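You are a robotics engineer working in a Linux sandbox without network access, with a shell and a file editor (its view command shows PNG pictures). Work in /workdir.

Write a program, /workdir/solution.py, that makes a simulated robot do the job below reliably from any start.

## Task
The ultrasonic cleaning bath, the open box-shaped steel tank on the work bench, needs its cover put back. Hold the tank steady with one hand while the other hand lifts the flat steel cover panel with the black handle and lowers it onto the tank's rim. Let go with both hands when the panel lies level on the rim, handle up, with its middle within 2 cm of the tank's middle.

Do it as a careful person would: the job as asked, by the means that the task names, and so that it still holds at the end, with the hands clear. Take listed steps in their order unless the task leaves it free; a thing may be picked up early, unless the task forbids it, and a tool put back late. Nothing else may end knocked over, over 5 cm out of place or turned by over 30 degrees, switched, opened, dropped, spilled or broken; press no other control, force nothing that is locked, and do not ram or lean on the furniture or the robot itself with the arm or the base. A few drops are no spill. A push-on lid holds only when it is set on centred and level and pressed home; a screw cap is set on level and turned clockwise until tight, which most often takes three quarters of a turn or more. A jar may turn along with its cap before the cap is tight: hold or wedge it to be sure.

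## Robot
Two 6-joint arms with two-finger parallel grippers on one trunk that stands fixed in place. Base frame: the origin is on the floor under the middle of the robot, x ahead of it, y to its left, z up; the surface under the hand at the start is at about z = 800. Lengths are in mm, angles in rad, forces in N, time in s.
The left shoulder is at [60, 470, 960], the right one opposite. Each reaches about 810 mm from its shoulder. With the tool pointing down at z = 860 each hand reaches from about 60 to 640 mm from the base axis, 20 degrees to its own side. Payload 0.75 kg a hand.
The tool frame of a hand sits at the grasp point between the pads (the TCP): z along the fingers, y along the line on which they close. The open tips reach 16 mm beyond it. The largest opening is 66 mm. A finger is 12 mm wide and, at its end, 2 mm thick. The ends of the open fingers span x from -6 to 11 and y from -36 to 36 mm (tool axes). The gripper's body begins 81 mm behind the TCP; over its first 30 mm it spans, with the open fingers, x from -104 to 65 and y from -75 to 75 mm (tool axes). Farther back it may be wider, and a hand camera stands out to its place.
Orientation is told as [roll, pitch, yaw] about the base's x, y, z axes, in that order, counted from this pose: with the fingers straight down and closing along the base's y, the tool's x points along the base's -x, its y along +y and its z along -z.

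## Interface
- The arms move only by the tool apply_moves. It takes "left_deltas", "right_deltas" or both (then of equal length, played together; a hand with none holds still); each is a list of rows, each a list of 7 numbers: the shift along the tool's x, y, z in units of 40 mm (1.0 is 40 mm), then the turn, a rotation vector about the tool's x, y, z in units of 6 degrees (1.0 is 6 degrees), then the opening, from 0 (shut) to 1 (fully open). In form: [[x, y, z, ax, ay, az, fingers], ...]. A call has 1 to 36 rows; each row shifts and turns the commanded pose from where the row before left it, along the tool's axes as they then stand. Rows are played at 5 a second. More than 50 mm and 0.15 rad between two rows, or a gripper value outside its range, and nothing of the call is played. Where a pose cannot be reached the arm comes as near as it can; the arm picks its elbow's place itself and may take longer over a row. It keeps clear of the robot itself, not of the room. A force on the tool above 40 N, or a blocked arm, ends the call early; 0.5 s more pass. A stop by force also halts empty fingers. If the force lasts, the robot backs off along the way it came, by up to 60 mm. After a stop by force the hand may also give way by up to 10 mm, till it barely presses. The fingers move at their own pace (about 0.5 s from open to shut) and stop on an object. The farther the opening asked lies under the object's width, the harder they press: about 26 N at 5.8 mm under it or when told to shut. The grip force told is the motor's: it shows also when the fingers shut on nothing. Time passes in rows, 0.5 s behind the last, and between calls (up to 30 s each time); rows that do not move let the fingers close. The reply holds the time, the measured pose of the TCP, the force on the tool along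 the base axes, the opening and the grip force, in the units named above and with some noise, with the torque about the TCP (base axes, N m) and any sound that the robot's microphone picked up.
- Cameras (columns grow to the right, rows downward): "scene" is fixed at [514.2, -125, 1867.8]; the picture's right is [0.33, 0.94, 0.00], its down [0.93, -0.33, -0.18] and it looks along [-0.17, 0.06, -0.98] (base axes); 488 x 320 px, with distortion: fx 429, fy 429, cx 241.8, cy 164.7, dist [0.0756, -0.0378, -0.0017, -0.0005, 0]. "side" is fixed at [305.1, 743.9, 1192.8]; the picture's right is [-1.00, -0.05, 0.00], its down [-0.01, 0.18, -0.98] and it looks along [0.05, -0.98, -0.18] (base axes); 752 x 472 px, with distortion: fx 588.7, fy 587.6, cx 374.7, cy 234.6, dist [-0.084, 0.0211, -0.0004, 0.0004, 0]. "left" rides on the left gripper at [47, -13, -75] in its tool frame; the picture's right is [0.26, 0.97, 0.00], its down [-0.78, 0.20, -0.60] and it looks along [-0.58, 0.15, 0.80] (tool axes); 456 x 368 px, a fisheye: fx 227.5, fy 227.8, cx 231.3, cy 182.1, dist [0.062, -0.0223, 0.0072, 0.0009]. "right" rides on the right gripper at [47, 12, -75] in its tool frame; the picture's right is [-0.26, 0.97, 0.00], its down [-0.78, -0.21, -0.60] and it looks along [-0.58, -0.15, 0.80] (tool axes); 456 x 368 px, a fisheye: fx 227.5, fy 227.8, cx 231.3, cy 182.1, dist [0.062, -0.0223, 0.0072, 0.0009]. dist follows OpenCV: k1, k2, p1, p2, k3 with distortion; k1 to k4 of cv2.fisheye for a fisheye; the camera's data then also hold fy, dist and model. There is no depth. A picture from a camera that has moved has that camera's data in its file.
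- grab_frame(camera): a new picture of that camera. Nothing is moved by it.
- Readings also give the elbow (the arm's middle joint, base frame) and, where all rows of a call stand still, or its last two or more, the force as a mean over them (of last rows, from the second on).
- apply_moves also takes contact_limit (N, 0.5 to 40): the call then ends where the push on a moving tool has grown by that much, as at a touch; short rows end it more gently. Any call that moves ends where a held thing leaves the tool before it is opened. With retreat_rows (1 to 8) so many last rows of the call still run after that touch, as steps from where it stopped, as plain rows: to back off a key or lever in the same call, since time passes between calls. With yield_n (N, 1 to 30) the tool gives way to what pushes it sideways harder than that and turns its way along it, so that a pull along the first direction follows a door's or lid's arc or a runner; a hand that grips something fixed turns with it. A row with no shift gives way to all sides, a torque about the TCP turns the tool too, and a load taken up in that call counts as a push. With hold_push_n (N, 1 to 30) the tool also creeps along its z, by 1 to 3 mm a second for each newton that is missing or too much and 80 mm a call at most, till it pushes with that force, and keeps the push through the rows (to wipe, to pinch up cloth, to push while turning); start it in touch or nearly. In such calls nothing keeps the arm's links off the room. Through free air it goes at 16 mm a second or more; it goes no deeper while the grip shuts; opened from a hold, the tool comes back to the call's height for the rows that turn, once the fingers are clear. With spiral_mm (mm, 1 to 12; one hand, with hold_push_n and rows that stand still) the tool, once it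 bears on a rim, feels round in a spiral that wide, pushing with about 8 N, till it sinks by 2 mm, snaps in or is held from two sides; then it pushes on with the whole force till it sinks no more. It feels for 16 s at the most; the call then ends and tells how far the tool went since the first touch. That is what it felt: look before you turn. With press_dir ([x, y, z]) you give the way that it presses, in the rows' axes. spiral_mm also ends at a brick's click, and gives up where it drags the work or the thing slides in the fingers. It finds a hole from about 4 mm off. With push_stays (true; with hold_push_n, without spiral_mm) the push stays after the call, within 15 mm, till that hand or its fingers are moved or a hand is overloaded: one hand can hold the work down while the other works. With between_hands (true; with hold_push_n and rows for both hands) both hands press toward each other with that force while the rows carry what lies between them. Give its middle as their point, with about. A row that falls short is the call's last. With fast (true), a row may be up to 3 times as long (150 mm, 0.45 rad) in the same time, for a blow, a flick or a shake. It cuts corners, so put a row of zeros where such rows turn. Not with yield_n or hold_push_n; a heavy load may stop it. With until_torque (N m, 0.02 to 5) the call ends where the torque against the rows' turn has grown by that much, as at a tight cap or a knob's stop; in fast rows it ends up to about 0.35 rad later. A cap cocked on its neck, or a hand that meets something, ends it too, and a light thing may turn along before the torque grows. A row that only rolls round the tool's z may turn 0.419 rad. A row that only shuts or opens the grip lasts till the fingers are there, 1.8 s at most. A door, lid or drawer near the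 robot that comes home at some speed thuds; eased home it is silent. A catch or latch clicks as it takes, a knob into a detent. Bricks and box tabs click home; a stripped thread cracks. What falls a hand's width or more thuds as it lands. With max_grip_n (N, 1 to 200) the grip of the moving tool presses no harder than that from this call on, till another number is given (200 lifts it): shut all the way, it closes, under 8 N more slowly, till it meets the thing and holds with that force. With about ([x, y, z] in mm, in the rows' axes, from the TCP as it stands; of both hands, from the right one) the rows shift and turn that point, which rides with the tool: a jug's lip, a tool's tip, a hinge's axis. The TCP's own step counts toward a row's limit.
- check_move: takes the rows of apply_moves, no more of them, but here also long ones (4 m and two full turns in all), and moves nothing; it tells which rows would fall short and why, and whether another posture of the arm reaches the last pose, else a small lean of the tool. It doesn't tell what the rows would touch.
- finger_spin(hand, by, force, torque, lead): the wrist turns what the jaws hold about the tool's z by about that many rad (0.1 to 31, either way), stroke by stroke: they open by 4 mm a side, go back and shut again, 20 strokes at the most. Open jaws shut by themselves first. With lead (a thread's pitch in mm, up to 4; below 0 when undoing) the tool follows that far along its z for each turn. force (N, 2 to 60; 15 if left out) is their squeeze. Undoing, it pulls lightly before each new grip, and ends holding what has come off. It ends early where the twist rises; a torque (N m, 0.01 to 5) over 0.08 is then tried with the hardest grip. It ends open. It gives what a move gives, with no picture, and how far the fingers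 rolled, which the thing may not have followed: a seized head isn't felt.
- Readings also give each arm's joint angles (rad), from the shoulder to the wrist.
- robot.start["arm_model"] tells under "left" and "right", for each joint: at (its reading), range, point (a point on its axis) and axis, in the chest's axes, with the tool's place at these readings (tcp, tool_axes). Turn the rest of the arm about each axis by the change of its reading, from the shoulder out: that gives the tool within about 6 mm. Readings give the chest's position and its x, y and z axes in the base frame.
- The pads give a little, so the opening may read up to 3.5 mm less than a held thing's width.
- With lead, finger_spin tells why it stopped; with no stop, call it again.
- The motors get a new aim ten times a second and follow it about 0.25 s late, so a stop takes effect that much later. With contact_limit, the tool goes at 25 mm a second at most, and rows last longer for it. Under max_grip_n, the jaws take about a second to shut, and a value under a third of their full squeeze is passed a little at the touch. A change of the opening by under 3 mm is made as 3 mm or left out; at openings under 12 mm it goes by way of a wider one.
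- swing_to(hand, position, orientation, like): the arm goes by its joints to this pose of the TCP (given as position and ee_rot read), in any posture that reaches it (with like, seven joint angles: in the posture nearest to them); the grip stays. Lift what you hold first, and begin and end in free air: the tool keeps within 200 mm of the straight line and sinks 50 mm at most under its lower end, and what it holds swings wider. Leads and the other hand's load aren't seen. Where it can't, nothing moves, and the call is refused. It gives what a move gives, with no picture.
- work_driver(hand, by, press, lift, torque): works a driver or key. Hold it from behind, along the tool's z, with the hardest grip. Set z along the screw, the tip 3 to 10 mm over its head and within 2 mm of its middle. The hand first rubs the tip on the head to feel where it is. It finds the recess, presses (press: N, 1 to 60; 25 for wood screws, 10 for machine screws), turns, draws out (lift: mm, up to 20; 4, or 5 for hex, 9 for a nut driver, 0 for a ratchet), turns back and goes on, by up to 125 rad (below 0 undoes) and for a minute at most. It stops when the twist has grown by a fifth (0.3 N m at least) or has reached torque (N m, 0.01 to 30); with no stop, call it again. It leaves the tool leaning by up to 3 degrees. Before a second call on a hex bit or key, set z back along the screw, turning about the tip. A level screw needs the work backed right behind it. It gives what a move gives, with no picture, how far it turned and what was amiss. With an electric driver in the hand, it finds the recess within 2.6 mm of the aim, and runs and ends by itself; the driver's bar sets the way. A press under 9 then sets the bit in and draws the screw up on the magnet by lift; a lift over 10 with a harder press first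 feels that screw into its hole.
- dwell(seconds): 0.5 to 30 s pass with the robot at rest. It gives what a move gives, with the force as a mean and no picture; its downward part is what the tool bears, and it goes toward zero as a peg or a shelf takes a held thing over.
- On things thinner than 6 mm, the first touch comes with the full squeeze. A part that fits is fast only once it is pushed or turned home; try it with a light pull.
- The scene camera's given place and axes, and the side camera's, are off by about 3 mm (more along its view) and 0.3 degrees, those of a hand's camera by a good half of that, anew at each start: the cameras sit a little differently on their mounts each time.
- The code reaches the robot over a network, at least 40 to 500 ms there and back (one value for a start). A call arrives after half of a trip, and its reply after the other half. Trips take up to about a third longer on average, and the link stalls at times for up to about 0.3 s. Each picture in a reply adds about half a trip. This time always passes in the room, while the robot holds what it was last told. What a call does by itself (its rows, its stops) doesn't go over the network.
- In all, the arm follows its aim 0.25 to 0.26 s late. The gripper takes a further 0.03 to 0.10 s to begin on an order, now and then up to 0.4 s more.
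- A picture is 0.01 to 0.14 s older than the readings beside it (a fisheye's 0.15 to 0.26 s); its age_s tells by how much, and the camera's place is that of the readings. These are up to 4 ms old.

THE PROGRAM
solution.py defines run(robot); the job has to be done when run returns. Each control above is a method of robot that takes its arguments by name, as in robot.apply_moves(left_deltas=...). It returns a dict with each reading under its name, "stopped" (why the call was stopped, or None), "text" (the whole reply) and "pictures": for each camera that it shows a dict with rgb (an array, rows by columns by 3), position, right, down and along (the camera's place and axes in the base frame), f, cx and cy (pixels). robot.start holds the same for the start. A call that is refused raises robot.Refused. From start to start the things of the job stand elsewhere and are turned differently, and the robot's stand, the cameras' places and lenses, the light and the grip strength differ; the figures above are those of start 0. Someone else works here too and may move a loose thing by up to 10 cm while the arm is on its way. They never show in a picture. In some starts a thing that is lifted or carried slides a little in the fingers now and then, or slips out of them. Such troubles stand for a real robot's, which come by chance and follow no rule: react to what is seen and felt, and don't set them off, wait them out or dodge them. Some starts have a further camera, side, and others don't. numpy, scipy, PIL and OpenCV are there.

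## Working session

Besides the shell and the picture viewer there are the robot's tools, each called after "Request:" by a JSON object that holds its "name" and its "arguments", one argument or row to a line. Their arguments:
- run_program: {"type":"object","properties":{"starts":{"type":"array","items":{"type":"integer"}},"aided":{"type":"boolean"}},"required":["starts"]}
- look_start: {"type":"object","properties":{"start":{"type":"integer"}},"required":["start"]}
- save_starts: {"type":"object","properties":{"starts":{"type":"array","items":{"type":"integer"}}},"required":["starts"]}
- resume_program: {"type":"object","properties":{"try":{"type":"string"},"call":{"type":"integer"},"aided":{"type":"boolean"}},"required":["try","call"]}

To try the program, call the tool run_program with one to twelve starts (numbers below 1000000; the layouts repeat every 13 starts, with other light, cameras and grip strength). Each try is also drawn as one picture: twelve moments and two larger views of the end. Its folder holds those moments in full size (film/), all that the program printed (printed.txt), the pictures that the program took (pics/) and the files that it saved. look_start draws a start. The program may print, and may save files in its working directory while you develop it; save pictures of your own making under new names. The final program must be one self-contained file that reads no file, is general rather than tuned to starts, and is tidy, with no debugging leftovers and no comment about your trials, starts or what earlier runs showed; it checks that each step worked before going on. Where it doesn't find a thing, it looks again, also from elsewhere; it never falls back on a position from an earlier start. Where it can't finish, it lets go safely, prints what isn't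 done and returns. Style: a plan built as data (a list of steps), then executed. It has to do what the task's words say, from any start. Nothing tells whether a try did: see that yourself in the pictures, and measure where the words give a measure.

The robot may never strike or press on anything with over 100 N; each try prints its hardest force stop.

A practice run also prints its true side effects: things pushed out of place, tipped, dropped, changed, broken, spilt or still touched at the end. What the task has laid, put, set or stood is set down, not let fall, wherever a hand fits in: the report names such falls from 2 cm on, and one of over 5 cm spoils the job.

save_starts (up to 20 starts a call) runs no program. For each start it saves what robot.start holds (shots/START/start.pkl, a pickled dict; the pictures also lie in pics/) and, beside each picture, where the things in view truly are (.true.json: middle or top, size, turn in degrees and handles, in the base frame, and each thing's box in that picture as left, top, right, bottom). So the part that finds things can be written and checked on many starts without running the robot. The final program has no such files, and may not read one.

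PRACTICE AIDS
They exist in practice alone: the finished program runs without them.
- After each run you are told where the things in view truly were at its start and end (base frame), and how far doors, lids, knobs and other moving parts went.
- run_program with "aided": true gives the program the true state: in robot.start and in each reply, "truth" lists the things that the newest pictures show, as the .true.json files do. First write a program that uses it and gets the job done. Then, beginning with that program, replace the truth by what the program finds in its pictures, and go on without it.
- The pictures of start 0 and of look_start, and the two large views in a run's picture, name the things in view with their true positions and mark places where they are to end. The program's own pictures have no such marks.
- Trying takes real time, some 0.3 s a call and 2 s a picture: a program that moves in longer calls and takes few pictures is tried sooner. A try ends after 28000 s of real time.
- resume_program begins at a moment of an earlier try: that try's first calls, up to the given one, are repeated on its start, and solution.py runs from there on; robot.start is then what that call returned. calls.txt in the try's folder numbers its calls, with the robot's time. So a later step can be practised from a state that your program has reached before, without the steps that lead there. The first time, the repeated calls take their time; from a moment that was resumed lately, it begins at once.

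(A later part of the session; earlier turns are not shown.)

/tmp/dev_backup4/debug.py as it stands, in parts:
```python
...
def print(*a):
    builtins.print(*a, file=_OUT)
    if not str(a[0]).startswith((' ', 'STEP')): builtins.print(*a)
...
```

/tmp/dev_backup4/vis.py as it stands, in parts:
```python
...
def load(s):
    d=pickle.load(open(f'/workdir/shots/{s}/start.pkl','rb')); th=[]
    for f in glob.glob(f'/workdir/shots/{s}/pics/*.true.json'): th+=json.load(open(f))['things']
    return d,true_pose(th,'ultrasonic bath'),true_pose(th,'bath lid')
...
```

Request:
{"name": "run_program", "arguments": {
  "starts": [7001,7002,7003,7004,7005,7006,7007,7008,7009,7010,7011,7012],
  "aided": false
}}

```text
start 7001: the program ran to its end; ended at 234 s after 142 calls; force stops 0; side effects: none; picture: runs/023_start7001/film.png
truly, at the start (base frame, mm): ultrasonic bath middle [498.0, 100.0, 890.0], turned 90.0 degrees; bath lid middle [428.0, -167.0, 816.0], turned -11.0 degrees; macro pad d key middle [566.0, 273.0, 820.0], slid to -0.0 (shut 0.0, open 4.0); macro pad c key middle [566.0, 297.0, 820.0], slid to -0.0 (shut 0.0, open 4.0); macro pad b key middle [566.0, 321.0, 820.0], slid to -0.0 (shut 0.0, open 4.0); air duster trigger key middle [350.0, -500.0, 969.0], slid to -0.0 (shut 0.0, open 2.0); macro pad a key middle [566.0, 345.0, 820.0], slid to -0.0 (shut 0.0, open 4.0); macro pad middle [590.0, 300.0, 810.0], turned -90.0 degrees; air duster middle [393.0, -500.0, 883.0], turned 90.0 degrees
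truly, at the end (base frame, mm): ultrasonic bath middle [499.0, 100.0, 890.0], turned 90.0 degrees; bath lid middle [494.0, 103.0, 996.0], turned 90.0 degrees; air duster trigger key middle [350.0, -500.0, 969.0], slid to -0.0 (shut 0.0, open 2.0); air duster middle [393.0, -500.0, 883.0], turned 90.0 degrees; macro pad d key middle [566.0, 273.0, 820.0], slid to -0.0 (shut 0.0, open 4.0); macro pad c key middle [566.0, 297.0, 820.0], slid to -0.0 (shut 0.0, open 4.0); macro pad b key middle [566.0, 321.0, 820.0], slid to -0.0 (shut 0.0, open 4.0); macro pad power switch middle [569.0, 248.0, 818.0], turned to -0.0 degrees (shut 0.0, open 24.0); macro pad a key middle [566.0, 345.0, 820.0], slid to -0.0 (shut 0.0, open 4.0); macro pad middle [590.0, 300.0, 810.0], turned -90.0 degrees; battery tester test key middle [578.0, 432.0, 822.0], slid to -0.0 (shut 0.0, open 2.0); battery tester middle [600.0, 450.0, 814.0], turned -90.0 degrees; key switch middle [700.0, 290.0, 810.0], turned -90.0 degrees; key switch middle [700.0, 250.0, 810.0], turned -90.0 degrees; key switch middle [700.0, 330.0, 810.0], turned -90.0 degrees; switch tray middle [700.0, 290.0, 806.0], turned -90.0 degrees
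truly, parts that move: macro pad d key slides from 0 (shut) to 4 (open) mm: -0 at the start, -0 to -0 on the way, -0 at the end; macro pad c key slides from 0 (shut) to 4 (open) mm: -0 at the start, -0 to -0 on the way, -0 at the end; macro pad b key slides from 0 (shut) to 4 (open) mm: -0 at the start, -0 to -0 on the way, -0 at the end; air duster trigger key slides from 0 (shut) to 2 (open) mm: -0 at the start, -0 to -0 on the way, -0 at the end; macro pad a key slides from 0 (shut) to 4 (open) mm: -0 at the start, -0 to -0 on the way, -0 at the end; battery tester test key slides from 0 (shut) to 2 (open) mm: -0 at the start, -0 to -0 on the way, -0 at the end; macro pad power switch turns from 0 (shut) to 24 (open) degrees: -0 at the start, -0 to -0 on the way, -0 at the end; label printer power switch turns from 0 (shut) to 24 (open) degrees: -0 at the start, -0 to -0 on the way, -0 at the end
Could not confirm that the cover is seated: it lies askew, 85 mm off the tank's middle.
Done: the cover lies on the rim, 5 mm from the tank's middle.

start 7002: the program ran to its end; ended at 144 s after 91 calls; force stops 0; side effects: none; picture: runs/023_start7002/film.png
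truly, at the start (base frame, mm): ultrasonic bath middle [448.0, 50.0, 890.0], turned 90.0 degrees; bath lid middle [389.0, -202.0, 816.0], turned -172.0 degrees; air duster trigger key middle [300.0, -550.0, 969.0], slid to -0.0 (shut 0.0, open 2.0); macro pad b key middle [516.0, 271.0, 820.0], slid to -0.0 (shut 0.0, open 4.0); air duster middle [342.0, -550.0, 883.0], turned 90.0 degrees; macro pad a key middle [516.0, 295.0, 820.0], slid to -0.0 (shut 0.0, open 4.0); badge blank middle [520.0, -420.0, 803.0], turned -90.0 degrees; macro pad middle [540.0, 250.0, 810.0], turned -90.0 degrees
truly, at the end (base frame, mm): ultrasonic bath middle [448.0, 49.0, 890.0], turned 90.0 degrees; bath lid middle [443.0, 51.0, 996.0], turned -88.0 degrees; air duster trigger key middle [300.0, -550.0, 969.0], slid to -0.0 (shut 0.0, open 2.0); air duster middle [342.0, -550.0, 883.0], turned 90.0 degrees; macro pad c key middle [516.0, 247.0, 820.0], slid to -0.0 (shut 0.0, open 4.0); macro pad d key middle [516.0, 223.0, 820.0], slid to -0.0 (shut 0.0, open 4.0); macro pad b key middle [516.0, 271.0, 820.0], slid to -0.0 (shut 0.0, open 4.0); macro pad a key middle [516.0, 295.0, 820.0], slid to -0.0 (shut 0.0, open 4.0); macro pad power switch middle [519.0, 198.0, 818.0], turned to -0.0 degrees (shut 0.0, open 24.0); macro pad middle [540.0, 250.0, 810.0], turned -90.0 degrees; battery tester test key middle [528.0, 382.0, 822.0], slid to -0.0 (shut 0.0, open 2.0); battery tester middle [550.0, 400.0, 814.0], turned -90.0 degrees; key switch middle [650.0, 240.0, 810.0], turned -90.0 degrees; key switch middle [650.0, 280.0, 810.0], turned -90.0 degrees; key switch middle [650.0, 200.0, 810.0], turned -90.0 degrees; switch tray middle [650.0, 240.0, 806.0], turned -90.0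 degrees
truly, parts that move: air duster trigger key slides from 0 (shut) to 2 (open) mm: -0 at the start, -0 to -0 on the way, -0 at the end; macro pad b key slides from 0 (shut) to 4 (open) mm: -0 at the start, -0 to -0 on the way, -0 at the end; macro pad a key slides from 0 (shut) to 4 (open) mm: -0 at the start, -0 to -0 on the way, -0 at the end; battery tester test key slides from 0 (shut) to 2 (open) mm: -0 at the start, -0 to -0 on the way, -0 at the end; brass insert slides from 0 (shut) to 6 (open) mm: 0 at the start, 0 to 0 on the way, 0 at the end; macro pad c key slides from 0 (shut) to 4 (open) mm: -0 at the start, -0 to -0 on the way, -0 at the end; macro pad d key slides from 0 (shut) to 4 (open) mm: -0 at the start, -0 to -0 on the way, -0 at the end; macro pad power switch turns from 0 (shut) to 24 (open) degrees: -0 at the start, -0 to -0 on the way, -0 at the end
Could not bring the fingers astride the handle: the hand's camera does not show it where it should be.
Done: the cover lies on the rim, 4 mm from the tank's middle.

start 7003: the program ran to its end; ended at 229 s after 140 calls; force stops 0; side effects: none; picture: runs/023_start7003/film.png
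truly, at the start (base frame, mm): ultrasonic bath middle [448.0, 150.0, 890.0], turned 90.0 degrees; bath lid middle [473.0, -96.0, 816.0], turned 6.0 degrees; ultrasonic bath timer knob middle [544.0, 184.0, 832.0], turned to 0.0 degrees (shut 0.0, open 270.0); macro pad d key middle [516.0, 323.0, 820.0], slid to -0.0 (shut 0.0, open 4.0); macro pad c key middle [516.0, 347.0, 820.0], slid to -0.0 (shut 0.0, open 4.0); macro pad b key middle [516.0, 371.0, 820.0], slid to -0.0 (shut 0.0, open 4.0); air duster trigger key middle [300.0, -450.0, 969.0], slid to -0.0 (shut 0.0, open 2.0); macro pad a key middle [516.0, 395.0, 820.0], slid to -0.0 (shut 0.0, open 4.0); macro pad middle [540.0, 350.0, 810.0], turned -90.0 degrees; air duster middle [343.0, -450.0, 883.0], turned 90.0 degrees
truly, at the end (base frame, mm): ultrasonic bath middle [449.0, 150.0, 890.0], turned 90.0 degrees; bath lid middle [451.0, 148.0, 996.0], turned 88.0 degrees; air duster trigger key middle [300.0, -450.0, 969.0], slid to -0.0 (shut 0.0, open 2.0); air duster middle [343.0, -450.0, 883.0], turned 90.0 degrees; macro pad d key middle [516.0, 323.0, 820.0], slid to -0.0 (shut 0.0, open 4.0); macro pad c key middle [516.0, 347.0, 820.0], slid to -0.0 (shut 0.0, open 4.0); macro pad power switch middle [519.0, 298.0, 818.0], turned to -0.0 degrees (shut 0.0, open 24.0); macro pad b key middle [516.0, 371.0, 820.0], slid to -0.0 (shut 0.0, open 4.0); macro pad a key middle [516.0, 395.0, 820.0], slid to -0.0 (shut 0.0, open 4.0); macro pad middle [540.0, 350.0, 810.0], turned -90.0 degrees; ultrasonic bath timer knob middle [545.0, 183.0, 832.0], turned to 0.0 degrees (shut 0.0, open 270.0); key switch middle [650.0, 300.0, 810.0], turned -90.0 degrees; key switch middle [650.0, 340.0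, 810.0], turned -90.0 degrees; switch tray middle [650.0, 340.0, 806.0], turned -90.0 degrees; key switch middle [650.0, 380.0, 810.0], turned -90.0 degrees
truly, parts that move: ultrasonic bath timer knob turns from 0 (shut) to 270 (open) degrees: 0 at the start, 0 to 0 on the way, 0 at the end; macro pad d key slides from 0 (shut) to 4 (open) mm: -0 at the start, -0 to -0 on the way, -0 at the end; macro pad c key slides from 0 (shut) to 4 (open) mm: -0 at the start, -0 to -0 on the way, -0 at the end; macro pad b key slides from 0 (shut) to 4 (open) mm: -0 at the start, -0 to -0 on the way, -0 at the end; air duster trigger key slides from 0 (shut) to 2 (open) mm: -0 at the start, -0 to -0 on the way, -0 at the end; macro pad a key slides from 0 (shut) to 4 (open) mm: -0 at the start, -0 to -0 on the way, -0 at the end; macro pad power switch turns from 0 (shut) to 24 (open) degrees: -0 at the start, -0 to -0 on the way, -0 at the end; badge press ram slides from 0 (shut) to 60 (open) mm: -0 at the start, -0 to -0 on the way, -0 at the end
Could not confirm that the cover is seated: it lies askew, 71 mm off the tank's middle.
Done: the cover lies on the rim, 5 mm from the tank's middle.

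start 7004: the program ran to its end; ended at 315 s after 216 calls; force stops 0; side effects: none; picture: runs/023_start7004/film.png
truly, at the start (base frame, mm): ultrasonic bath middle [498.0, 100.0, 890.0], turned 90.0 degrees; bath lid middle [408.0, -172.0, 816.0], turned -167.0 degrees; air duster trigger key middle [350.0, -500.0, 969.0], slid to -0.0 (shut 0.0, open 2.0)
truly, at the end (base frame, mm): ultrasonic bath middle [499.0, 100.0, 890.0], turned 90.0 degrees; bath lid middle [500.0, 101.0, 996.0], turned -90.0 degrees; air duster trigger key middle [350.0, -500.0, 969.0], slid to -0.0 (shut 0.0, open 2.0); air duster middle [393.0, -500.0, 883.0], turned 90.0 degrees; macro pad d key middle [566.0, 273.0, 820.0], slid to -0.0 (shut 0.0, open 4.0); macro pad c key middle [566.0, 297.0, 820.0], slid to -0.0 (shut 0.0, open 4.0); macro pad power switch middle [569.0, 248.0, 818.0], turned to -0.0 degrees (shut 0.0, open 24.0); macro pad b key middle [566.0, 321.0, 820.0], slid to -0.0 (shut 0.0, open 4.0); macro pad a key middle [566.0, 345.0, 820.0], slid to -0.0 (shut 0.0, open 4.0); macro pad middle [590.0, 300.0, 810.0], turned -90.0 degrees; key switch middle [700.0, 250.0, 810.0], turned -90.0 degrees; key switch middle [700.0, 290.0, 810.0], turned -90.0 degrees; switch tray middle [700.0, 290.0, 806.0], turned -90.0 degrees; key switch middle [700.0, 330.0, 810.0], turned -90.0 degrees
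truly, parts that move: air duster trigger key slides from 0 (shut) to 2 (open) mm: -0 at the start, -0 to -0 on the way, -0 at the end; macro pad a key slides from 0 (shut) to 4 (open) mm: -0 at the start, -0 to -0 on the way, -0 at the end; macro pad d key slides from 0 (shut) to 4 (open) mm: -0 at the start, -0 to -0 on the way, -0 at the end; macro pad c key slides from 0 (shut) to 4 (open) mm: -0 at the start, -0 to -0 on the way, -0 at the end; macro pad power switch turns from 0 (shut) to 24 (open) degrees: -0 at the start, -0 to -0 on the way, -0 at the end; macro pad b key slides from 0 (shut) to 4 (open) mm: -0 at the start, -0 to -0 on the way, -0 at the end; fan tester speed dial turns from 0 (shut) to 240 (open) degrees: 0 at the start, 0 to 0 on the way, 0 at the end; label printer power switch turns from 0 (shut) to 24 (open) degrees: -0 at the start, -0 to -0 on the way, -0 at the end
Could not raise the cover above the rim: the right arm stopped (stopped in row 5 (right hand): the held thing left the tool; the commanded pose is now the measured one).
Could not carry the cover to the tank: the right arm stopped (stopped in row 15 (right hand): the held thing left the tool; the commanded pose is now the measured one).
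Could not confirm that the cover is seated: it lies askew, 77 mm off the tank's middle.
Done: the cover lies on the rim, 3 mm from the tank's middle.

start 7005: the program ran to its end; ended at 249 s after 155 calls; force stops 0; side effects: none; picture: runs/023_start7005/film.png
truly, at the start (base frame, mm): ultrasonic bath middle [448.0, 150.0, 890.0], turned 90.0 degrees; bath lid middle [493.0, -123.0, 816.0], turned -166.0 degrees; air duster trigger key middle [300.0, -450.0, 969.0], slid to -0.0 (shut 0.0, open 2.0); macro pad b key middle [516.0, 371.0, 820.0], slid to -0.0 (shut 0.0, open 4.0); macro pad middle [540.0, 350.0, 810.0], turned -90.0 degrees; macro pad a key middle [516.0, 395.0, 820.0], slid to -0.0 (shut 0.0, open 4.0); air duster middle [342.0, -450.0, 883.0], turned 90.0 degrees; badge blank middle [520.0, -320.0, 803.0], turned -90.0 degrees
truly, at the end (base frame, mm): ultrasonic bath middle [449.0, 149.0, 890.0], turned 90.0 degrees; bath lid middle [449.0, 149.0, 996.0], turned -91.0 degrees; air duster trigger key middle [300.0, -450.0, 969.0], slid to -0.0 (shut 0.0, open 2.0); air duster middle [342.0, -450.0, 883.0], turned 90.0 degrees; macro pad d key middle [516.0, 323.0, 820.0], slid to -0.0 (shut 0.0, open 4.0); macro pad c key middle [516.0, 347.0, 820.0], slid to -0.0 (shut 0.0, open 4.0); macro pad power switch middle [519.0, 298.0, 818.0], turned to -0.0 degrees (shut 0.0, open 24.0); macro pad b key middle [516.0, 371.0, 820.0], slid to -0.0 (shut 0.0, open 4.0); macro pad a key middle [516.0, 395.0, 820.0], slid to -0.0 (shut 0.0, open 4.0); macro pad middle [540.0, 350.0, 810.0], turned -90.0 degrees; battery tester test key middle [528.0, 482.0, 822.0], slid to -0.0 (shut 0.0, open 2.0); battery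 tester middle [550.0, 500.0, 814.0], turned -90.0 degrees; key switch middle [650.0, 300.0, 810.0], turned -90.0 degrees; key switch middle [650.0, 340.0, 810.0], turned -90.0 degrees; switch tray middle [650.0, 340.0, 806.0], turned -90.0 degrees; key switch middle [650.0, 380.0, 810.0], turned -90.0 degrees
truly, parts that move: air duster trigger key slides from 0 (shut) to 2 (open) mm: -0 at the start, -0 to -0 on the way, -0 at the end; macro pad b key slides from 0 (shut) to 4 (open) mm: -0 at the start, -0 to -0 on the way, -0 at the end; macro pad a key slides from 0 (shut) to 4 (open) mm: -0 at the start, -0 to -0 on the way, -0 at the end; battery tester test key slides from 0 (shut) to 2 (open) mm: -0 at the start, -0 to -0 on the way, -0 at the end; macro pad d key slides from 0 (shut) to 4 (open) mm: -0 at the start, -0 to -0 on the way, -0 at the end; macro pad c key slides from 0 (shut) to 4 (open) mm: -0 at the start, -0 to -0 on the way, -0 at the end; macro pad power switch turns from 0 (shut) to 24 (open) degrees: -0 at the start, -0 to -0 on the way, -0 at the end; badge press ram slides from 0 (shut) to 60 (open) mm: -0 at the start, -0 to -0 on the way, -0 at the end
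Could not confirm that the cover is seated: it lies askew, 40 mm off the tank's middle.
Done: the cover lies on the rim, 1 mm from the tank's middle.

start 7006: the program ran to its end; ended at 192 s after 134 calls; force stops 0; side effects: none; picture: runs/023_start7006/film.png
truly, at the start (base frame, mm): ultrasonic bath middle [448.0, 100.0, 890.0], turned 90.0 degrees; bath lid middle [360.0, -302.0, 816.0], turned -71.0 degrees; air duster trigger key middle [300.0, -500.0, 969.0], slid to -0.0 (shut 0.0, open 2.0); macro pad power switch middle [519.0, 248.0, 818.0], turned to -0.0 degrees (shut 0.0, open 24.0); macro pad d key middle [516.0, 273.0, 820.0], slid to -0.0 (shut 0.0, open 4.0); macro pad c key middle [516.0, 297.0, 820.0], slid to -0.0 (shut 0.0, open 4.0); macro pad b key middle [516.0, 321.0, 820.0], slid to -0.0 (shut 0.0, open 4.0); air duster middle [342.0, -500.0, 883.0], turned 90.0 degrees
truly, at the end (base frame, mm): ultrasonic bath middle [449.0, 99.0, 890.0], turned 90.0 degrees; bath lid middle [447.0, 98.0, 996.0], turned 89.0 degrees; air duster trigger key middle [300.0, -500.0, 969.0], slid to -0.0 (shut 0.0, open 2.0); air duster middle [342.0, -500.0, 883.0], turned 90.0 degrees; macro pad c key middle [516.0, 297.0, 820.0], slid to -0.0 (shut 0.0, open 4.0); macro pad d key middle [516.0, 273.0, 820.0], slid to -0.0 (shut 0.0, open 4.0); macro pad b key middle [516.0, 321.0, 820.0], slid to -0.0 (shut 0.0, open 4.0); macro pad a key middle [516.0, 345.0, 820.0], slid to -0.0 (shut 0.0, open 4.0); macro pad power switch middle [519.0, 248.0, 818.0], turned to -0.0 degrees (shut 0.0, open 24.0); macro pad middle [540.0, 300.0, 810.0], turned -90.0 degrees; battery tester test key middle [528.0, 432.0, 822.0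], slid to -0.0 (shut 0.0, open 2.0); battery tester middle [550.0, 450.0, 814.0], turned -90.0 degrees; key switch middle [650.0, 290.0, 810.0], turned -90.0 degrees; key switch middle [650.0, 250.0, 810.0], turned -90.0 degrees; key switch middle [650.0, 330.0, 810.0], turned -90.0 degrees; switch tray middle [650.0, 290.0, 806.0], turned -90.0 degrees
truly, parts that move: air duster trigger key slides from 0 (shut) to 2 (open) mm: -0 at the start, -0 to -0 on the way, -0 at the end; macro pad power switch turns from 0 (shut) to 24 (open) degrees: -0 at the start, -0 to -0 on the way, -0 at the end; macro pad d key slides from 0 (shut) to 4 (open) mm: -0 at the start, -0 to -0 on the way, -0 at the end; macro pad c key slides from 0 (shut) to 4 (open) mm: -0 at the start, -0 to -0 on the way, -0 at the end; macro pad b key slides from 0 (shut) to 4 (open) mm: -0 at the start, -0 to -0 on the way, -0 at the end; macro pad a key slides from 0 (shut) to 4 (open) mm: -0 at the start, -0 to -0 on the way, -0 at the end; battery tester test key slides from 0 (shut) to 2 (open) mm: -0 at the start, -0 to -0 on the way, -0 at the end; label printer power switch turns from 0 (shut) to 24 (open) degrees: -0 at the start, -0 to -0 on the way, -0 at the end
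Could not confirm that the cover is seated: it lies askew, 12 mm off the tank's middle.
Done: the cover lies on the rim, 1 mm from the tank's middle.

start 7007: the program ran to its end; ended at 216 s after 133 calls; force stops 0; side effects: none; picture: runs/023_start7007/film.png
truly, at the start (base frame, mm): ultrasonic bath middle [448.0, 100.0, 890.0], turned 90.0 degrees; bath lid middle [359.0, -299.0, 816.0], turned 88.0 degrees; air duster trigger key middle [300.0, -500.0, 969.0], slid to -0.0 (shut 0.0, open 2.0); air duster middle [342.0, -500.0, 883.0], turned 90.0 degrees; badge blank middle [520.0, -370.0, 803.0], turned -90.0 degrees
truly, at the end (base frame, mm): ultrasonic bath middle [450.0, 99.0, 890.0], turned 89.0 degrees; bath lid middle [451.0, 96.0, 996.0], turned 90.0 degrees; air duster trigger key middle [300.0, -500.0, 969.0], slid to -0.0 (shut 0.0, open 2.0); air duster middle [342.0, -500.0, 883.0], turned 90.0 degrees; macro pad d key middle [516.0, 273.0, 820.0], slid to -0.0 (shut 0.0, open 4.0); macro pad c key middle [516.0, 297.0, 820.0], slid to -0.0 (shut 0.0, open 4.0); macro pad power switch middle [519.0, 248.0, 818.0], turned to -0.0 degrees (shut 0.0, open 24.0); macro pad b key middle [516.0, 321.0, 820.0], slid to -0.0 (shut 0.0, open 4.0); macro pad a key middle [516.0, 345.0, 820.0], slid to -0.0 (shut 0.0, open 4.0); macro pad middle [540.0, 300.0, 810.0], turned -90.0 degrees; key switch middle [650.0, 250.0, 810.0], turned -90.0 degrees; key switch middle [650.0, 290.0, 810.0], turned -90.0 degrees; switch tray middle [650.0, 290.0, 806.0], turned -90.0 degrees; key switch middle [650.0, 330.0, 810.0], turned -90.0 degrees
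truly, parts that move: air duster trigger key slides from 0 (shut) to 2 (open) mm: -0 at the start, -0 to -0 on the way, -0 at the end; macro pad d key slides from 0 (shut) to 4 (open) mm: -0 at the start, -0 to -0 on the way, -0 at the end; macro pad power switch turns from 0 (shut) to 24 (open) degrees: -0 at the start, -0 to -0 on the way, -0 at the end; macro pad c key slides from 0 (shut) to 4 (open) mm: -0 at the start, -0 to -0 on the way, -0 at the end; macro pad b key slides from 0 (shut) to 4 (open) mm: -0 at the start, -0 to -0 on the way, -0 at the end; macro pad a key slides from 0 (shut) to 4 (open) mm: -0 at the start, -0 to -0 on the way, -0 at the end; fan tester speed dial turns from 0 (shut) to 240 (open) degrees: 0 at the start, 0 to 0 on the way, 0 at the end; badge press ram slides from 0 (shut) to 60 (open) mm: -0 at the start, -0 to -0 on the way, -0 at the end
Could not confirm that the cover is seated: it lies askew, 84 mm off the tank's middle.
Done: the cover lies on the rim, 8 mm from the tank's middle.

start 7008: the program ran to its end; ended at 157 s after 93 calls; force stops 0; side effects: none; picture: runs/023_start7008/film.png
truly, at the start (base frame, mm): ultrasonic bath middle [448.0, 100.0, 890.0], turned 90.0 degrees; bath lid middle [495.0, -156.0, 816.0], turned -173.0 degrees; ultrasonic bath timer knob middle [544.0, 134.0, 832.0], turned to 0.0 degrees (shut 0.0, open 270.0); air duster trigger key middle [300.0, -500.0, 969.0], slid to -0.0 (shut 0.0, open 2.0); macro pad b key middle [516.0, 321.0, 820.0], slid to -0.0 (shut 0.0, open 4.0); air duster middle [343.0, -500.0, 883.0], turned 90.0 degrees; macro pad middle [540.0, 300.0, 810.0], turned -90.0 degrees; macro pad a key middle [516.0, 345.0, 820.0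], slid to -0.0 (shut 0.0, open 4.0)
truly, at the end (base frame, mm): ultrasonic bath middle [448.0, 100.0, 890.0], turned 90.0 degrees; bath lid middle [452.0, 102.0, 996.0], turned -90.0 degrees; air duster trigger key middle [300.0, -500.0, 969.0], slid to -0.0 (shut 0.0, open 2.0); air duster middle [343.0, -500.0, 883.0], turned 90.0 degrees; macro pad d key middle [516.0, 273.0, 820.0], slid to -0.0 (shut 0.0, open 4.0); macro pad c key middle [516.0, 297.0, 820.0], slid to -0.0 (shut 0.0, open 4.0); macro pad b key middle [516.0, 321.0, 820.0], slid to -0.0 (shut 0.0, open 4.0); macro pad power switch middle [519.0, 248.0, 818.0], turned to -0.0 degrees (shut 0.0, open 24.0); macro pad a key middle [516.0, 345.0, 820.0], slid to -0.0 (shut 0.0, open 4.0); macro pad middle [540.0, 300.0, 810.0], turned -90.0 degrees; ultrasonic bath timer knob middle [545.0, 133.0, 832.0], turned to 0.0 degrees (shut 0.0, open 270.0); battery tester test key middle [528.0, 432.0, 822.0], slid to -0.0 (shut 0.0, open 2.0); battery tester middle [550.0, 450.0, 814.0], turned -90.0 degrees; key switch middle [650.0, 290.0, 810.0], turned -90.0 degrees; key switch middle [650.0, 250.0, 810.0], turned -90.0 degrees; key switch middle [650.0, 330.0, 810.0], turned -90.0 degrees
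truly, parts that move: ultrasonic bath timer knob turns from 0 (shut) to 270 (open) degrees: 0 at the start, 0 to 0 on the way, 0 at the end; air duster trigger key slides from 0 (shut) to 2 (open) mm: -0 at the start, -0 to -0 on the way, -0 at the end; macro pad b key slides from 0 (shut) to 4 (open) mm: -0 at the start, -0 to -0 on the way, -0 at the end; macro pad a key slides from 0 (shut) to 4 (open) mm: -0 at the start, -0 to -0 on the way, -0 at the end; battery tester test key slides from 0 (shut) to 2 (open) mm: -0 at the start, -0 to -0 on the way, -0 at the end; macro pad d key slides from 0 (shut) to 4 (open) mm: -0 at the start, -0 to -0 on the way, -0 at the end; macro pad c key slides from 0 (shut) to 4 (open) mm: -0 at the start, -0 to -0 on the way, -0 at the end; macro pad power switch turns from 0 (shut) to 24 (open) degrees: -0 at the start, -0 to -0 on the way, -0 at the end
Done: the cover lies on the rim, 5 mm from the tank's middle.

start 7009: the program ran to its end; ended at 145 s after 83 calls; force stops 0; side effects: none; picture: runs/023_start7009/film.png
truly, at the start (base frame, mm): ultrasonic bath middle [448.0, 50.0, 890.0], turned 90.0 degrees; bath lid middle [477.0, -253.0, 816.0], turned -8.0 degrees; air duster trigger key middle [300.0, -550.0, 969.0], slid to -0.0 (shut 0.0, open 2.0); ultrasonic bath timer knob middle [544.0, 84.0, 832.0], turned to 0.0 degrees (shut 0.0, open 270.0); air duster middle [342.0, -550.0, 883.0], turned 90.0 degrees; macro pad b key middle [516.0, 271.0, 820.0], slid to -0.0 (shut 0.0, open 4.0); macro pad middle [540.0, 250.0, 810.0], turned -90.0 degrees; badge blank middle [520.0, -420.0, 803.0], turned -90.0 degrees; macro pad a key middle [516.0, 295.0, 820.0], slid to -0.0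 (shut 0.0, open 4.0)
truly, at the end (base frame, mm): ultrasonic bath middle [448.0, 50.0, 890.0], turned 90.0 degrees; bath lid middle [440.0, 44.0, 996.0], turned 93.0 degrees; air duster trigger key middle [300.0, -550.0, 969.0], slid to -0.0 (shut 0.0, open 2.0); air duster middle [342.0, -550.0, 883.0], turned 90.0 degrees; macro pad d key middle [516.0, 223.0, 820.0], slid to -0.0 (shut 0.0, open 4.0); macro pad c key middle [516.0, 247.0, 820.0], slid to -0.0 (shut 0.0, open 4.0); macro pad power switch middle [519.0, 198.0, 818.0], turned to -0.0 degrees (shut 0.0, open 24.0); macro pad b key middle [516.0, 271.0, 820.0], slid to -0.0 (shut 0.0, open 4.0); macro pad a key middle [516.0, 295.0, 820.0], slid to -0.0 (shut 0.0, open 4.0); macro pad middle [540.0, 250.0, 810.0], turned -90.0 degrees; ultrasonic bath timer knob middle [545.0, 83.0, 832.0], turned to 0.0 degrees (shut 0.0, open 270.0); battery tester test key middle [528.0, 382.0, 822.0], slid to -0.0 (shut 0.0, open 2.0); battery tester middle [550.0, 400.0, 814.0], turned -90.0 degrees; key switch middle [650.0, 200.0, 810.0], turned -90.0 degrees; key switch middle [650.0, 240.0, 810.0], turned -90.0 degrees; switch tray middle [650.0, 240.0, 806.0], turned -90.0 degrees
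truly, parts that move: air duster trigger key slides from 0 (shut) to 2 (open) mm: -0 at the start, -0 to -0 on the way, -0 at the end; ultrasonic bath timer knob turns from 0 (shut) to 270 (open) degrees: 0 at the start, 0 to 0 on the way, 0 at the end; macro pad b key slides from 0 (shut) to 4 (open) mm: -0 at the start, -0 to -0 on the way, -0 at the end; macro pad a key slides from 0 (shut) to 4 (open) mm: -0 at the start, -0 to -0 on the way, -0 at the end; battery tester test key slides from 0 (shut) to 2 (open) mm: -0 at the start, -0 to -0 on the way, -0 at the end; macro pad d key slides from 0 (shut) to 4 (open) mm: -0 at the start, -0 to -0 on the way, -0 at the end; macro pad power switch turns from 0 (shut) to 24 (open) degrees: -0 at the start, -0 to -0 on the way, -0 at the end; macro pad c key slides from 0 (shut) to 4 (open) mm: -0 at the start, -0 to -0 on the way, -0 at the end
Done: the cover lies on the rim, 9 mm from the tank's middle.

start 7010: the program ran to its end; ended at 204 s after 142 calls; force stops 0; side effects: none; picture: runs/023_start7010/film.png
truly, at the start (base frame, mm): ultrasonic bath middle [448.0, 150.0, 890.0], turned 90.0 degrees; bath lid middle [397.0, -91.0, 816.0], turned -3.0 degrees; ultrasonic bath timer knob middle [544.0, 184.0, 832.0], turned to 0.0 degrees (shut 0.0, open 270.0); macro pad d key middle [516.0, 323.0, 820.0], slid to -0.0 (shut 0.0, open 4.0); macro pad c key middle [516.0, 347.0, 820.0], slid to -0.0 (shut 0.0, open 4.0); macro pad b key middle [516.0, 371.0, 820.0], slid to -0.0 (shut 0.0, open 4.0); macro pad a key middle [516.0, 395.0, 820.0], slid to -0.0 (shut 0.0, open 4.0); macro pad middle [540.0, 350.0, 810.0], turned -90.0 degrees; air duster trigger key middle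 [300.0, -450.0, 969.0], slid to -0.0 (shut 0.0, open 2.0)
truly, at the end (base frame, mm): ultrasonic bath middle [449.0, 149.0, 890.0], turned 90.0 degrees; bath lid middle [448.0, 151.0, 996.0], turned 91.0 degrees; air duster trigger key middle [300.0, -450.0, 969.0], slid to -0.0 (shut 0.0, open 2.0); air duster middle [343.0, -450.0, 883.0], turned 90.0 degrees; macro pad c key middle [516.0, 347.0, 820.0], slid to -0.0 (shut 0.0, open 4.0); macro pad d key middle [516.0, 323.0, 820.0], slid to -0.0 (shut 0.0, open 4.0); macro pad b key middle [516.0, 371.0, 820.0], slid to -0.0 (shut 0.0, open 4.0); macro pad a key middle [516.0, 395.0, 820.0], slid to -0.0 (shut 0.0, open 4.0); macro pad power switch middle [519.0, 298.0, 818.0], turned to -0.0 degrees (shut 0.0, open 24.0); macro pad middle [540.0, 350.0, 810.0], turned -90.0 degrees; ultrasonic bath timer knob middle [545.0, 183.0, 832.0], turned to 0.0 degrees (shut 0.0, open 270.0); battery tester middle [550.0, 500.0, 814.0], turned -90.0 degrees; key switch middle [650.0, 340.0, 810.0], turned -90.0 degrees; key switch middle [650.0, 300.0, 810.0], turned -90.0 degrees; key switch middle [650.0, 380.0, 810.0], turned -90.0 degrees; switch tray middle [650.0, 340.0, 806.0], turned -90.0 degrees
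truly, parts that move: ultrasonic bath timer knob turns from 0 (shut) to 270 (open) degrees: 0 at the start, 0 to 0 on the way, 0 at the end; macro pad d key slides from 0 (shut) to 4 (open) mm: -0 at the start, -0 to -0 on the way, -0 at the end; macro pad c key slides from 0 (shut) to 4 (open) mm: -0 at the start, -0 to -0 on the way, -0 at the end; macro pad b key slides from 0 (shut) to 4 (open) mm: -0 at the start, -0 to -0 on the way, -0 at the end; macro pad a key slides from 0 (shut) to 4 (open) mm: -0 at the start, -0 to -0 on the way, -0 at the end; air duster trigger key slides from 0 (shut) to 2 (open) mm: -0 at the start, -0 to -0 on the way, -0 at the end; macro pad power switch turns from 0 (shut) to 24 (open) degrees: -0 at the start, -0 to -0 on the way, -0 at the end; battery tester test key slides from 0 (shut) to 2 (open) mm: -0 at the start, -0 to -0 on the way, -0 at the end
Could not confirm that the cover is seated: it lies askew, 69 mm off the tank's middle.
Done: the cover lies on the rim, 2 mm from the tank's middle.

start 7011: the program ran to its end; ended at 151 s after 87 calls; force stops 0; side effects: none; picture: runs/023_start7011/film.png
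truly, at the start (base frame, mm): ultrasonic bath middle [448.0, 100.0, 890.0], turned 90.0 degrees; bath lid middle [394.0, -206.0, 816.0], turned -8.0 degrees; ultrasonic bath timer knob middle [544.0, 134.0, 832.0], turned to 0.0 degrees (shut 0.0, open 270.0); macro pad b key middle [516.0, 321.0, 820.0], slid to -0.0 (shut 0.0, open 4.0); macro pad a key middle [516.0, 345.0, 820.0], slid to -0.0 (shut 0.0, open 4.0); macro pad middle [540.0, 300.0, 810.0], turned -90.0 degrees; air duster trigger key middle [300.0, -500.0, 969.0], slid to -0.0 (shut 0.0, open 2.0); battery tester test key middle [528.0, 432.0, 822.0], slid to -0.0 (shut 0.0, open 2.0)
truly, at the end (base frame, mm): ultrasonic bath middle [448.0, 100.0, 890.0], turned 90.0 degrees; bath lid middle [447.0, 105.0, 996.0], turned 90.0 degrees; air duster trigger key middle [300.0, -500.0, 969.0], slid to -0.0 (shut 0.0, open 2.0); air duster middle [342.0, -500.0, 883.0], turned 90.0 degrees; macro pad d key middle [516.0, 273.0, 820.0], slid to -0.0 (shut 0.0, open 4.0); macro pad c key middle [516.0, 297.0, 820.0], slid to -0.0 (shut 0.0, open 4.0); macro pad b key middle [516.0, 321.0, 820.0], slid to -0.0 (shut 0.0, open 4.0); macro pad power switch middle [519.0, 248.0, 818.0], turned to -0.0 degrees (shut 0.0, open 24.0); macro pad a key middle [516.0, 345.0, 820.0], slid to -0.0 (shut 0.0, open 4.0); macro pad middle [540.0, 300.0, 810.0], turned -90.0 degrees; ultrasonic bath timer knob middle [545.0, 133.0, 832.0], turned to 0.0 degrees (shut 0.0, open 270.0); battery tester test key middle [528.0, 432.0, 822.0], slid to -0.0 (shut 0.0, open 2.0); battery tester middle [550.0, 450.0, 814.0], turned -90.0 degrees; key switch middle [650.0, 290.0, 810.0], turned -90.0 degrees; key switch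 middle [650.0, 250.0, 810.0], turned -90.0 degrees; key switch middle [650.0, 330.0, 810.0], turned -90.0 degrees
truly, parts that move: ultrasonic bath timer knob turns from 0 (shut) to 270 (open) degrees: 0 at the start, 0 to 0 on the way, 0 at the end; macro pad b key slides from 0 (shut) to 4 (open) mm: -0 at the start, -0 to -0 on the way, -0 at the end; macro pad a key slides from 0 (shut) to 4 (open) mm: -0 at the start, -0 to -0 on the way, -0 at the end; air duster trigger key slides from 0 (shut) to 2 (open) mm: -0 at the start, -0 to -0 on the way, -0 at the end; battery tester test key slides from 0 (shut) to 2 (open) mm: -0 at the start, -0 to -0 on the way, -0 at the end; macro pad d key slides from 0 (shut) to 4 (open) mm: -0 at the start, -0 to -0 on the way, -0 at the end; macro pad c key slides from 0 (shut) to 4 (open) mm: -0 at the start, -0 to -0 on the way, -0 at the end; macro pad power switch turns from 0 (shut) to 24 (open) degrees: -0 at the start, -0 to -0 on the way, -0 at the end
Done: the cover lies on the rim, 3 mm from the tank's middle.

start 7012: the program ran to its end; ended at 122 s after 77 calls; force stops 0; side effects: none; picture: runs/023_start7012/film.png
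truly, at the start (base frame, mm): ultrasonic bath middle [448.0, 50.0, 890.0], turned 90.0 degrees; bath lid middle [332.0, -221.0, 816.0], turned -5.0 degrees; air duster trigger key middle [300.0, -550.0, 969.0], slid to -0.0 (shut 0.0, open 2.0); macro pad b key middle [516.0, 271.0, 820.0], slid to -0.0 (shut 0.0, open 4.0); air duster middle [342.0, -550.0, 883.0], turned 90.0 degrees; badge blank middle [520.0, -420.0, 803.0], turned -90.0 degrees; macro pad a key middle [516.0, 295.0, 820.0], slid to -0.0 (shut 0.0, open 4.0)
truly, at the end (base frame, mm): ultrasonic bath middle [448.0, 50.0, 890.0], turned 90.0 degrees; bath lid middle [446.0, 50.0, 996.0], turned 88.0 degrees; air duster trigger key middle [300.0, -550.0, 969.0], slid to -0.0 (shut 0.0, open 2.0); air duster middle [342.0, -550.0, 883.0], turned 90.0 degrees; macro pad c key middle [516.0, 247.0, 820.0], slid to -0.0 (shut 0.0, open 4.0); macro pad d key middle [516.0, 223.0, 820.0], slid to -0.0 (shut 0.0, open 4.0); macro pad b key middle [516.0, 271.0, 820.0], slid to -0.0 (shut 0.0, open 4.0); macro pad a key middle [516.0, 295.0, 820.0], slid to -0.0 (shut 0.0, open 4.0); macro pad power switch middle [519.0, 198.0, 818.0], turned to -0.0 degrees (shut 0.0, open 24.0); macro pad middle [540.0, 250.0, 810.0], turned -90.0 degrees; battery tester test key middle [528.0, 382.0, 822.0], slid to -0.0 (shut 0.0, open 2.0); battery tester middle [550.0, 400.0, 814.0], turned -90.0 degrees; key switch middle [650.0, 240.0, 810.0], turned -90.0 degrees; key switch middle [650.0, 280.0, 810.0], turned -90.0 degrees; key switch middle [650.0, 200.0, 810.0], turned -90.0 degrees; switch tray middle [650.0, 240.0, 806.0], turned -90.0 degrees
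truly, parts that move: air duster trigger key slides from 0 (shut) to 2 (open) mm: -0 at the start, -0 to -0 on the way, -0 at the end; macro pad b key slides from 0 (shut) to 4 (open) mm: -0 at the start, -0 to -0 on the way, -0 at the end; macro pad a key slides from 0 (shut) to 4 (open) mm: -0 at the start, -0 to -0 on the way, -0 at the end; brass insert slides from 0 (shut) to 6 (open) mm: 0 at the start, 0 to 0 on the way, 0 at the end; battery tester test key slides from 0 (shut) to 2 (open) mm: -0 at the start, -0 to -0 on the way, -0 at the end; macro pad c key slides from 0 (shut) to 4 (open) mm: -0 at the start, -0 to -0 on the way, -0 at the end; macro pad d key slides from 0 (shut) to 4 (open) mm: -0 at the start, -0 to -0 on the way, -0 at the end; macro pad power switch turns from 0 (shut) to 24 (open) degrees: -0 at the start, -0 to -0 on the way, -0 at the end
Done: the cover lies on the rim, 1 mm from the tank's middle.
```

View /workdir/runs/023_start7004/film.png

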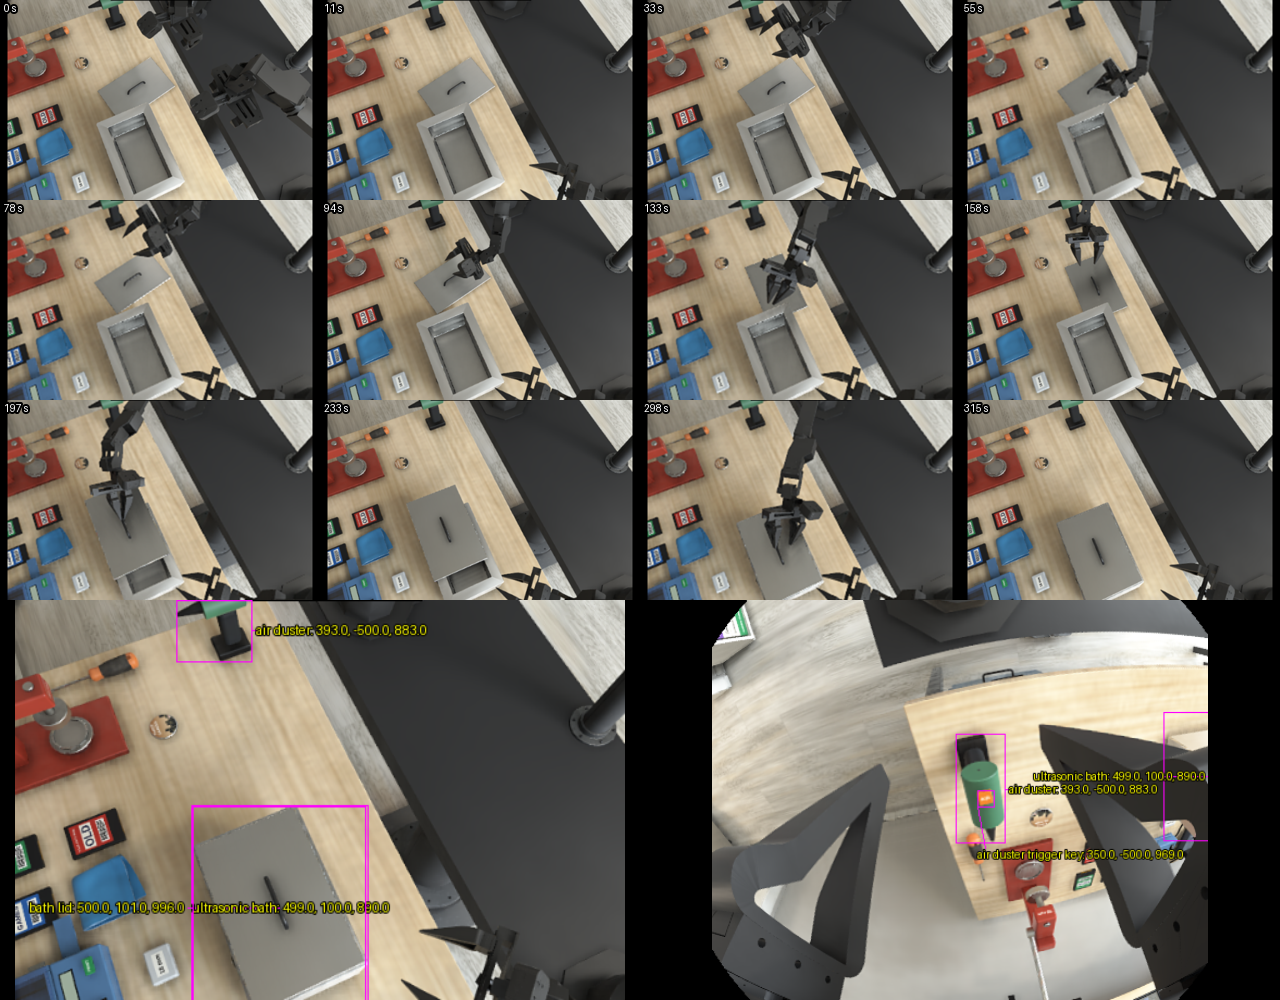

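```bash
cd /workdir && python - <<'EOF'
import json,glob,sys
from PIL import Image, ImageDraw
d='/workdir/runs/023_start7004/pics/'
print([(f.split('/')[-1][:3], [round(x) for x in json.load(open(f))['position']]) for f in sorted(glob.glob(d+'*right.json'))])
print([f.split('/')[-1][:3] for f in sorted(glob.glob(d+'*scene.json'))])
EOF
```

```text
[('000', [221, -96, 1213]), ('024', [311, -174, 913]), ('028', [311, -143, 863]), ('034', [309, -153, 841]), ('047', [310, -157, 862]), ('069', [309, -200, 914]), ('073', [312, -184, 861]), ('077', [309, -192, 841]), ('090', [310, -198, 862]), ('095', [313, -197, 1084]), ('120', [374, -311, 943]), ('122', [367, -281, 884]), ('127', [371, -278, 863]), ('137', [373, -280, 884]), ('140', [375, -309, 1099]), ('144', [452, -107, 1105]), ('149', [478, -82, 1054]), ('154', [477, -82, 1056]), ('188', [473, -101, 1086]), ('191', [464, -70, 1042]), ('197', [470, -66, 1019]), ('214', [476, -64, 1024]), ('217', [464, 12, 1025])]
['000', '004', '007', '017', '018', '021', '023', '063', '066', '068', '115', '117', '119', '182', '183', '185', '187', '223', '241', '245']
```

```bash
cd /workdir && python - <<'EOF'
from PIL import Image, ImageDraw
d='/workdir/runs/023_start7004/pics/'
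names=['047','090','095','137','140','144']
ims=[]
for n in names:
    im=Image.open(d+n+'_right.png').convert('RGB')
    ImageDraw.Draw(im).text((200,5),n,fill=(255,255,0))
    ims.append(im)
W,H=ims[0].size
out=Image.new('RGB',(3*W,2*H))
for i,im in enumerate(ims): out.paste(im,((i%3)*W,(i//3)*H))
out.save('/tmp/slip7004.png')
EOF
```

```text
(no output)
```

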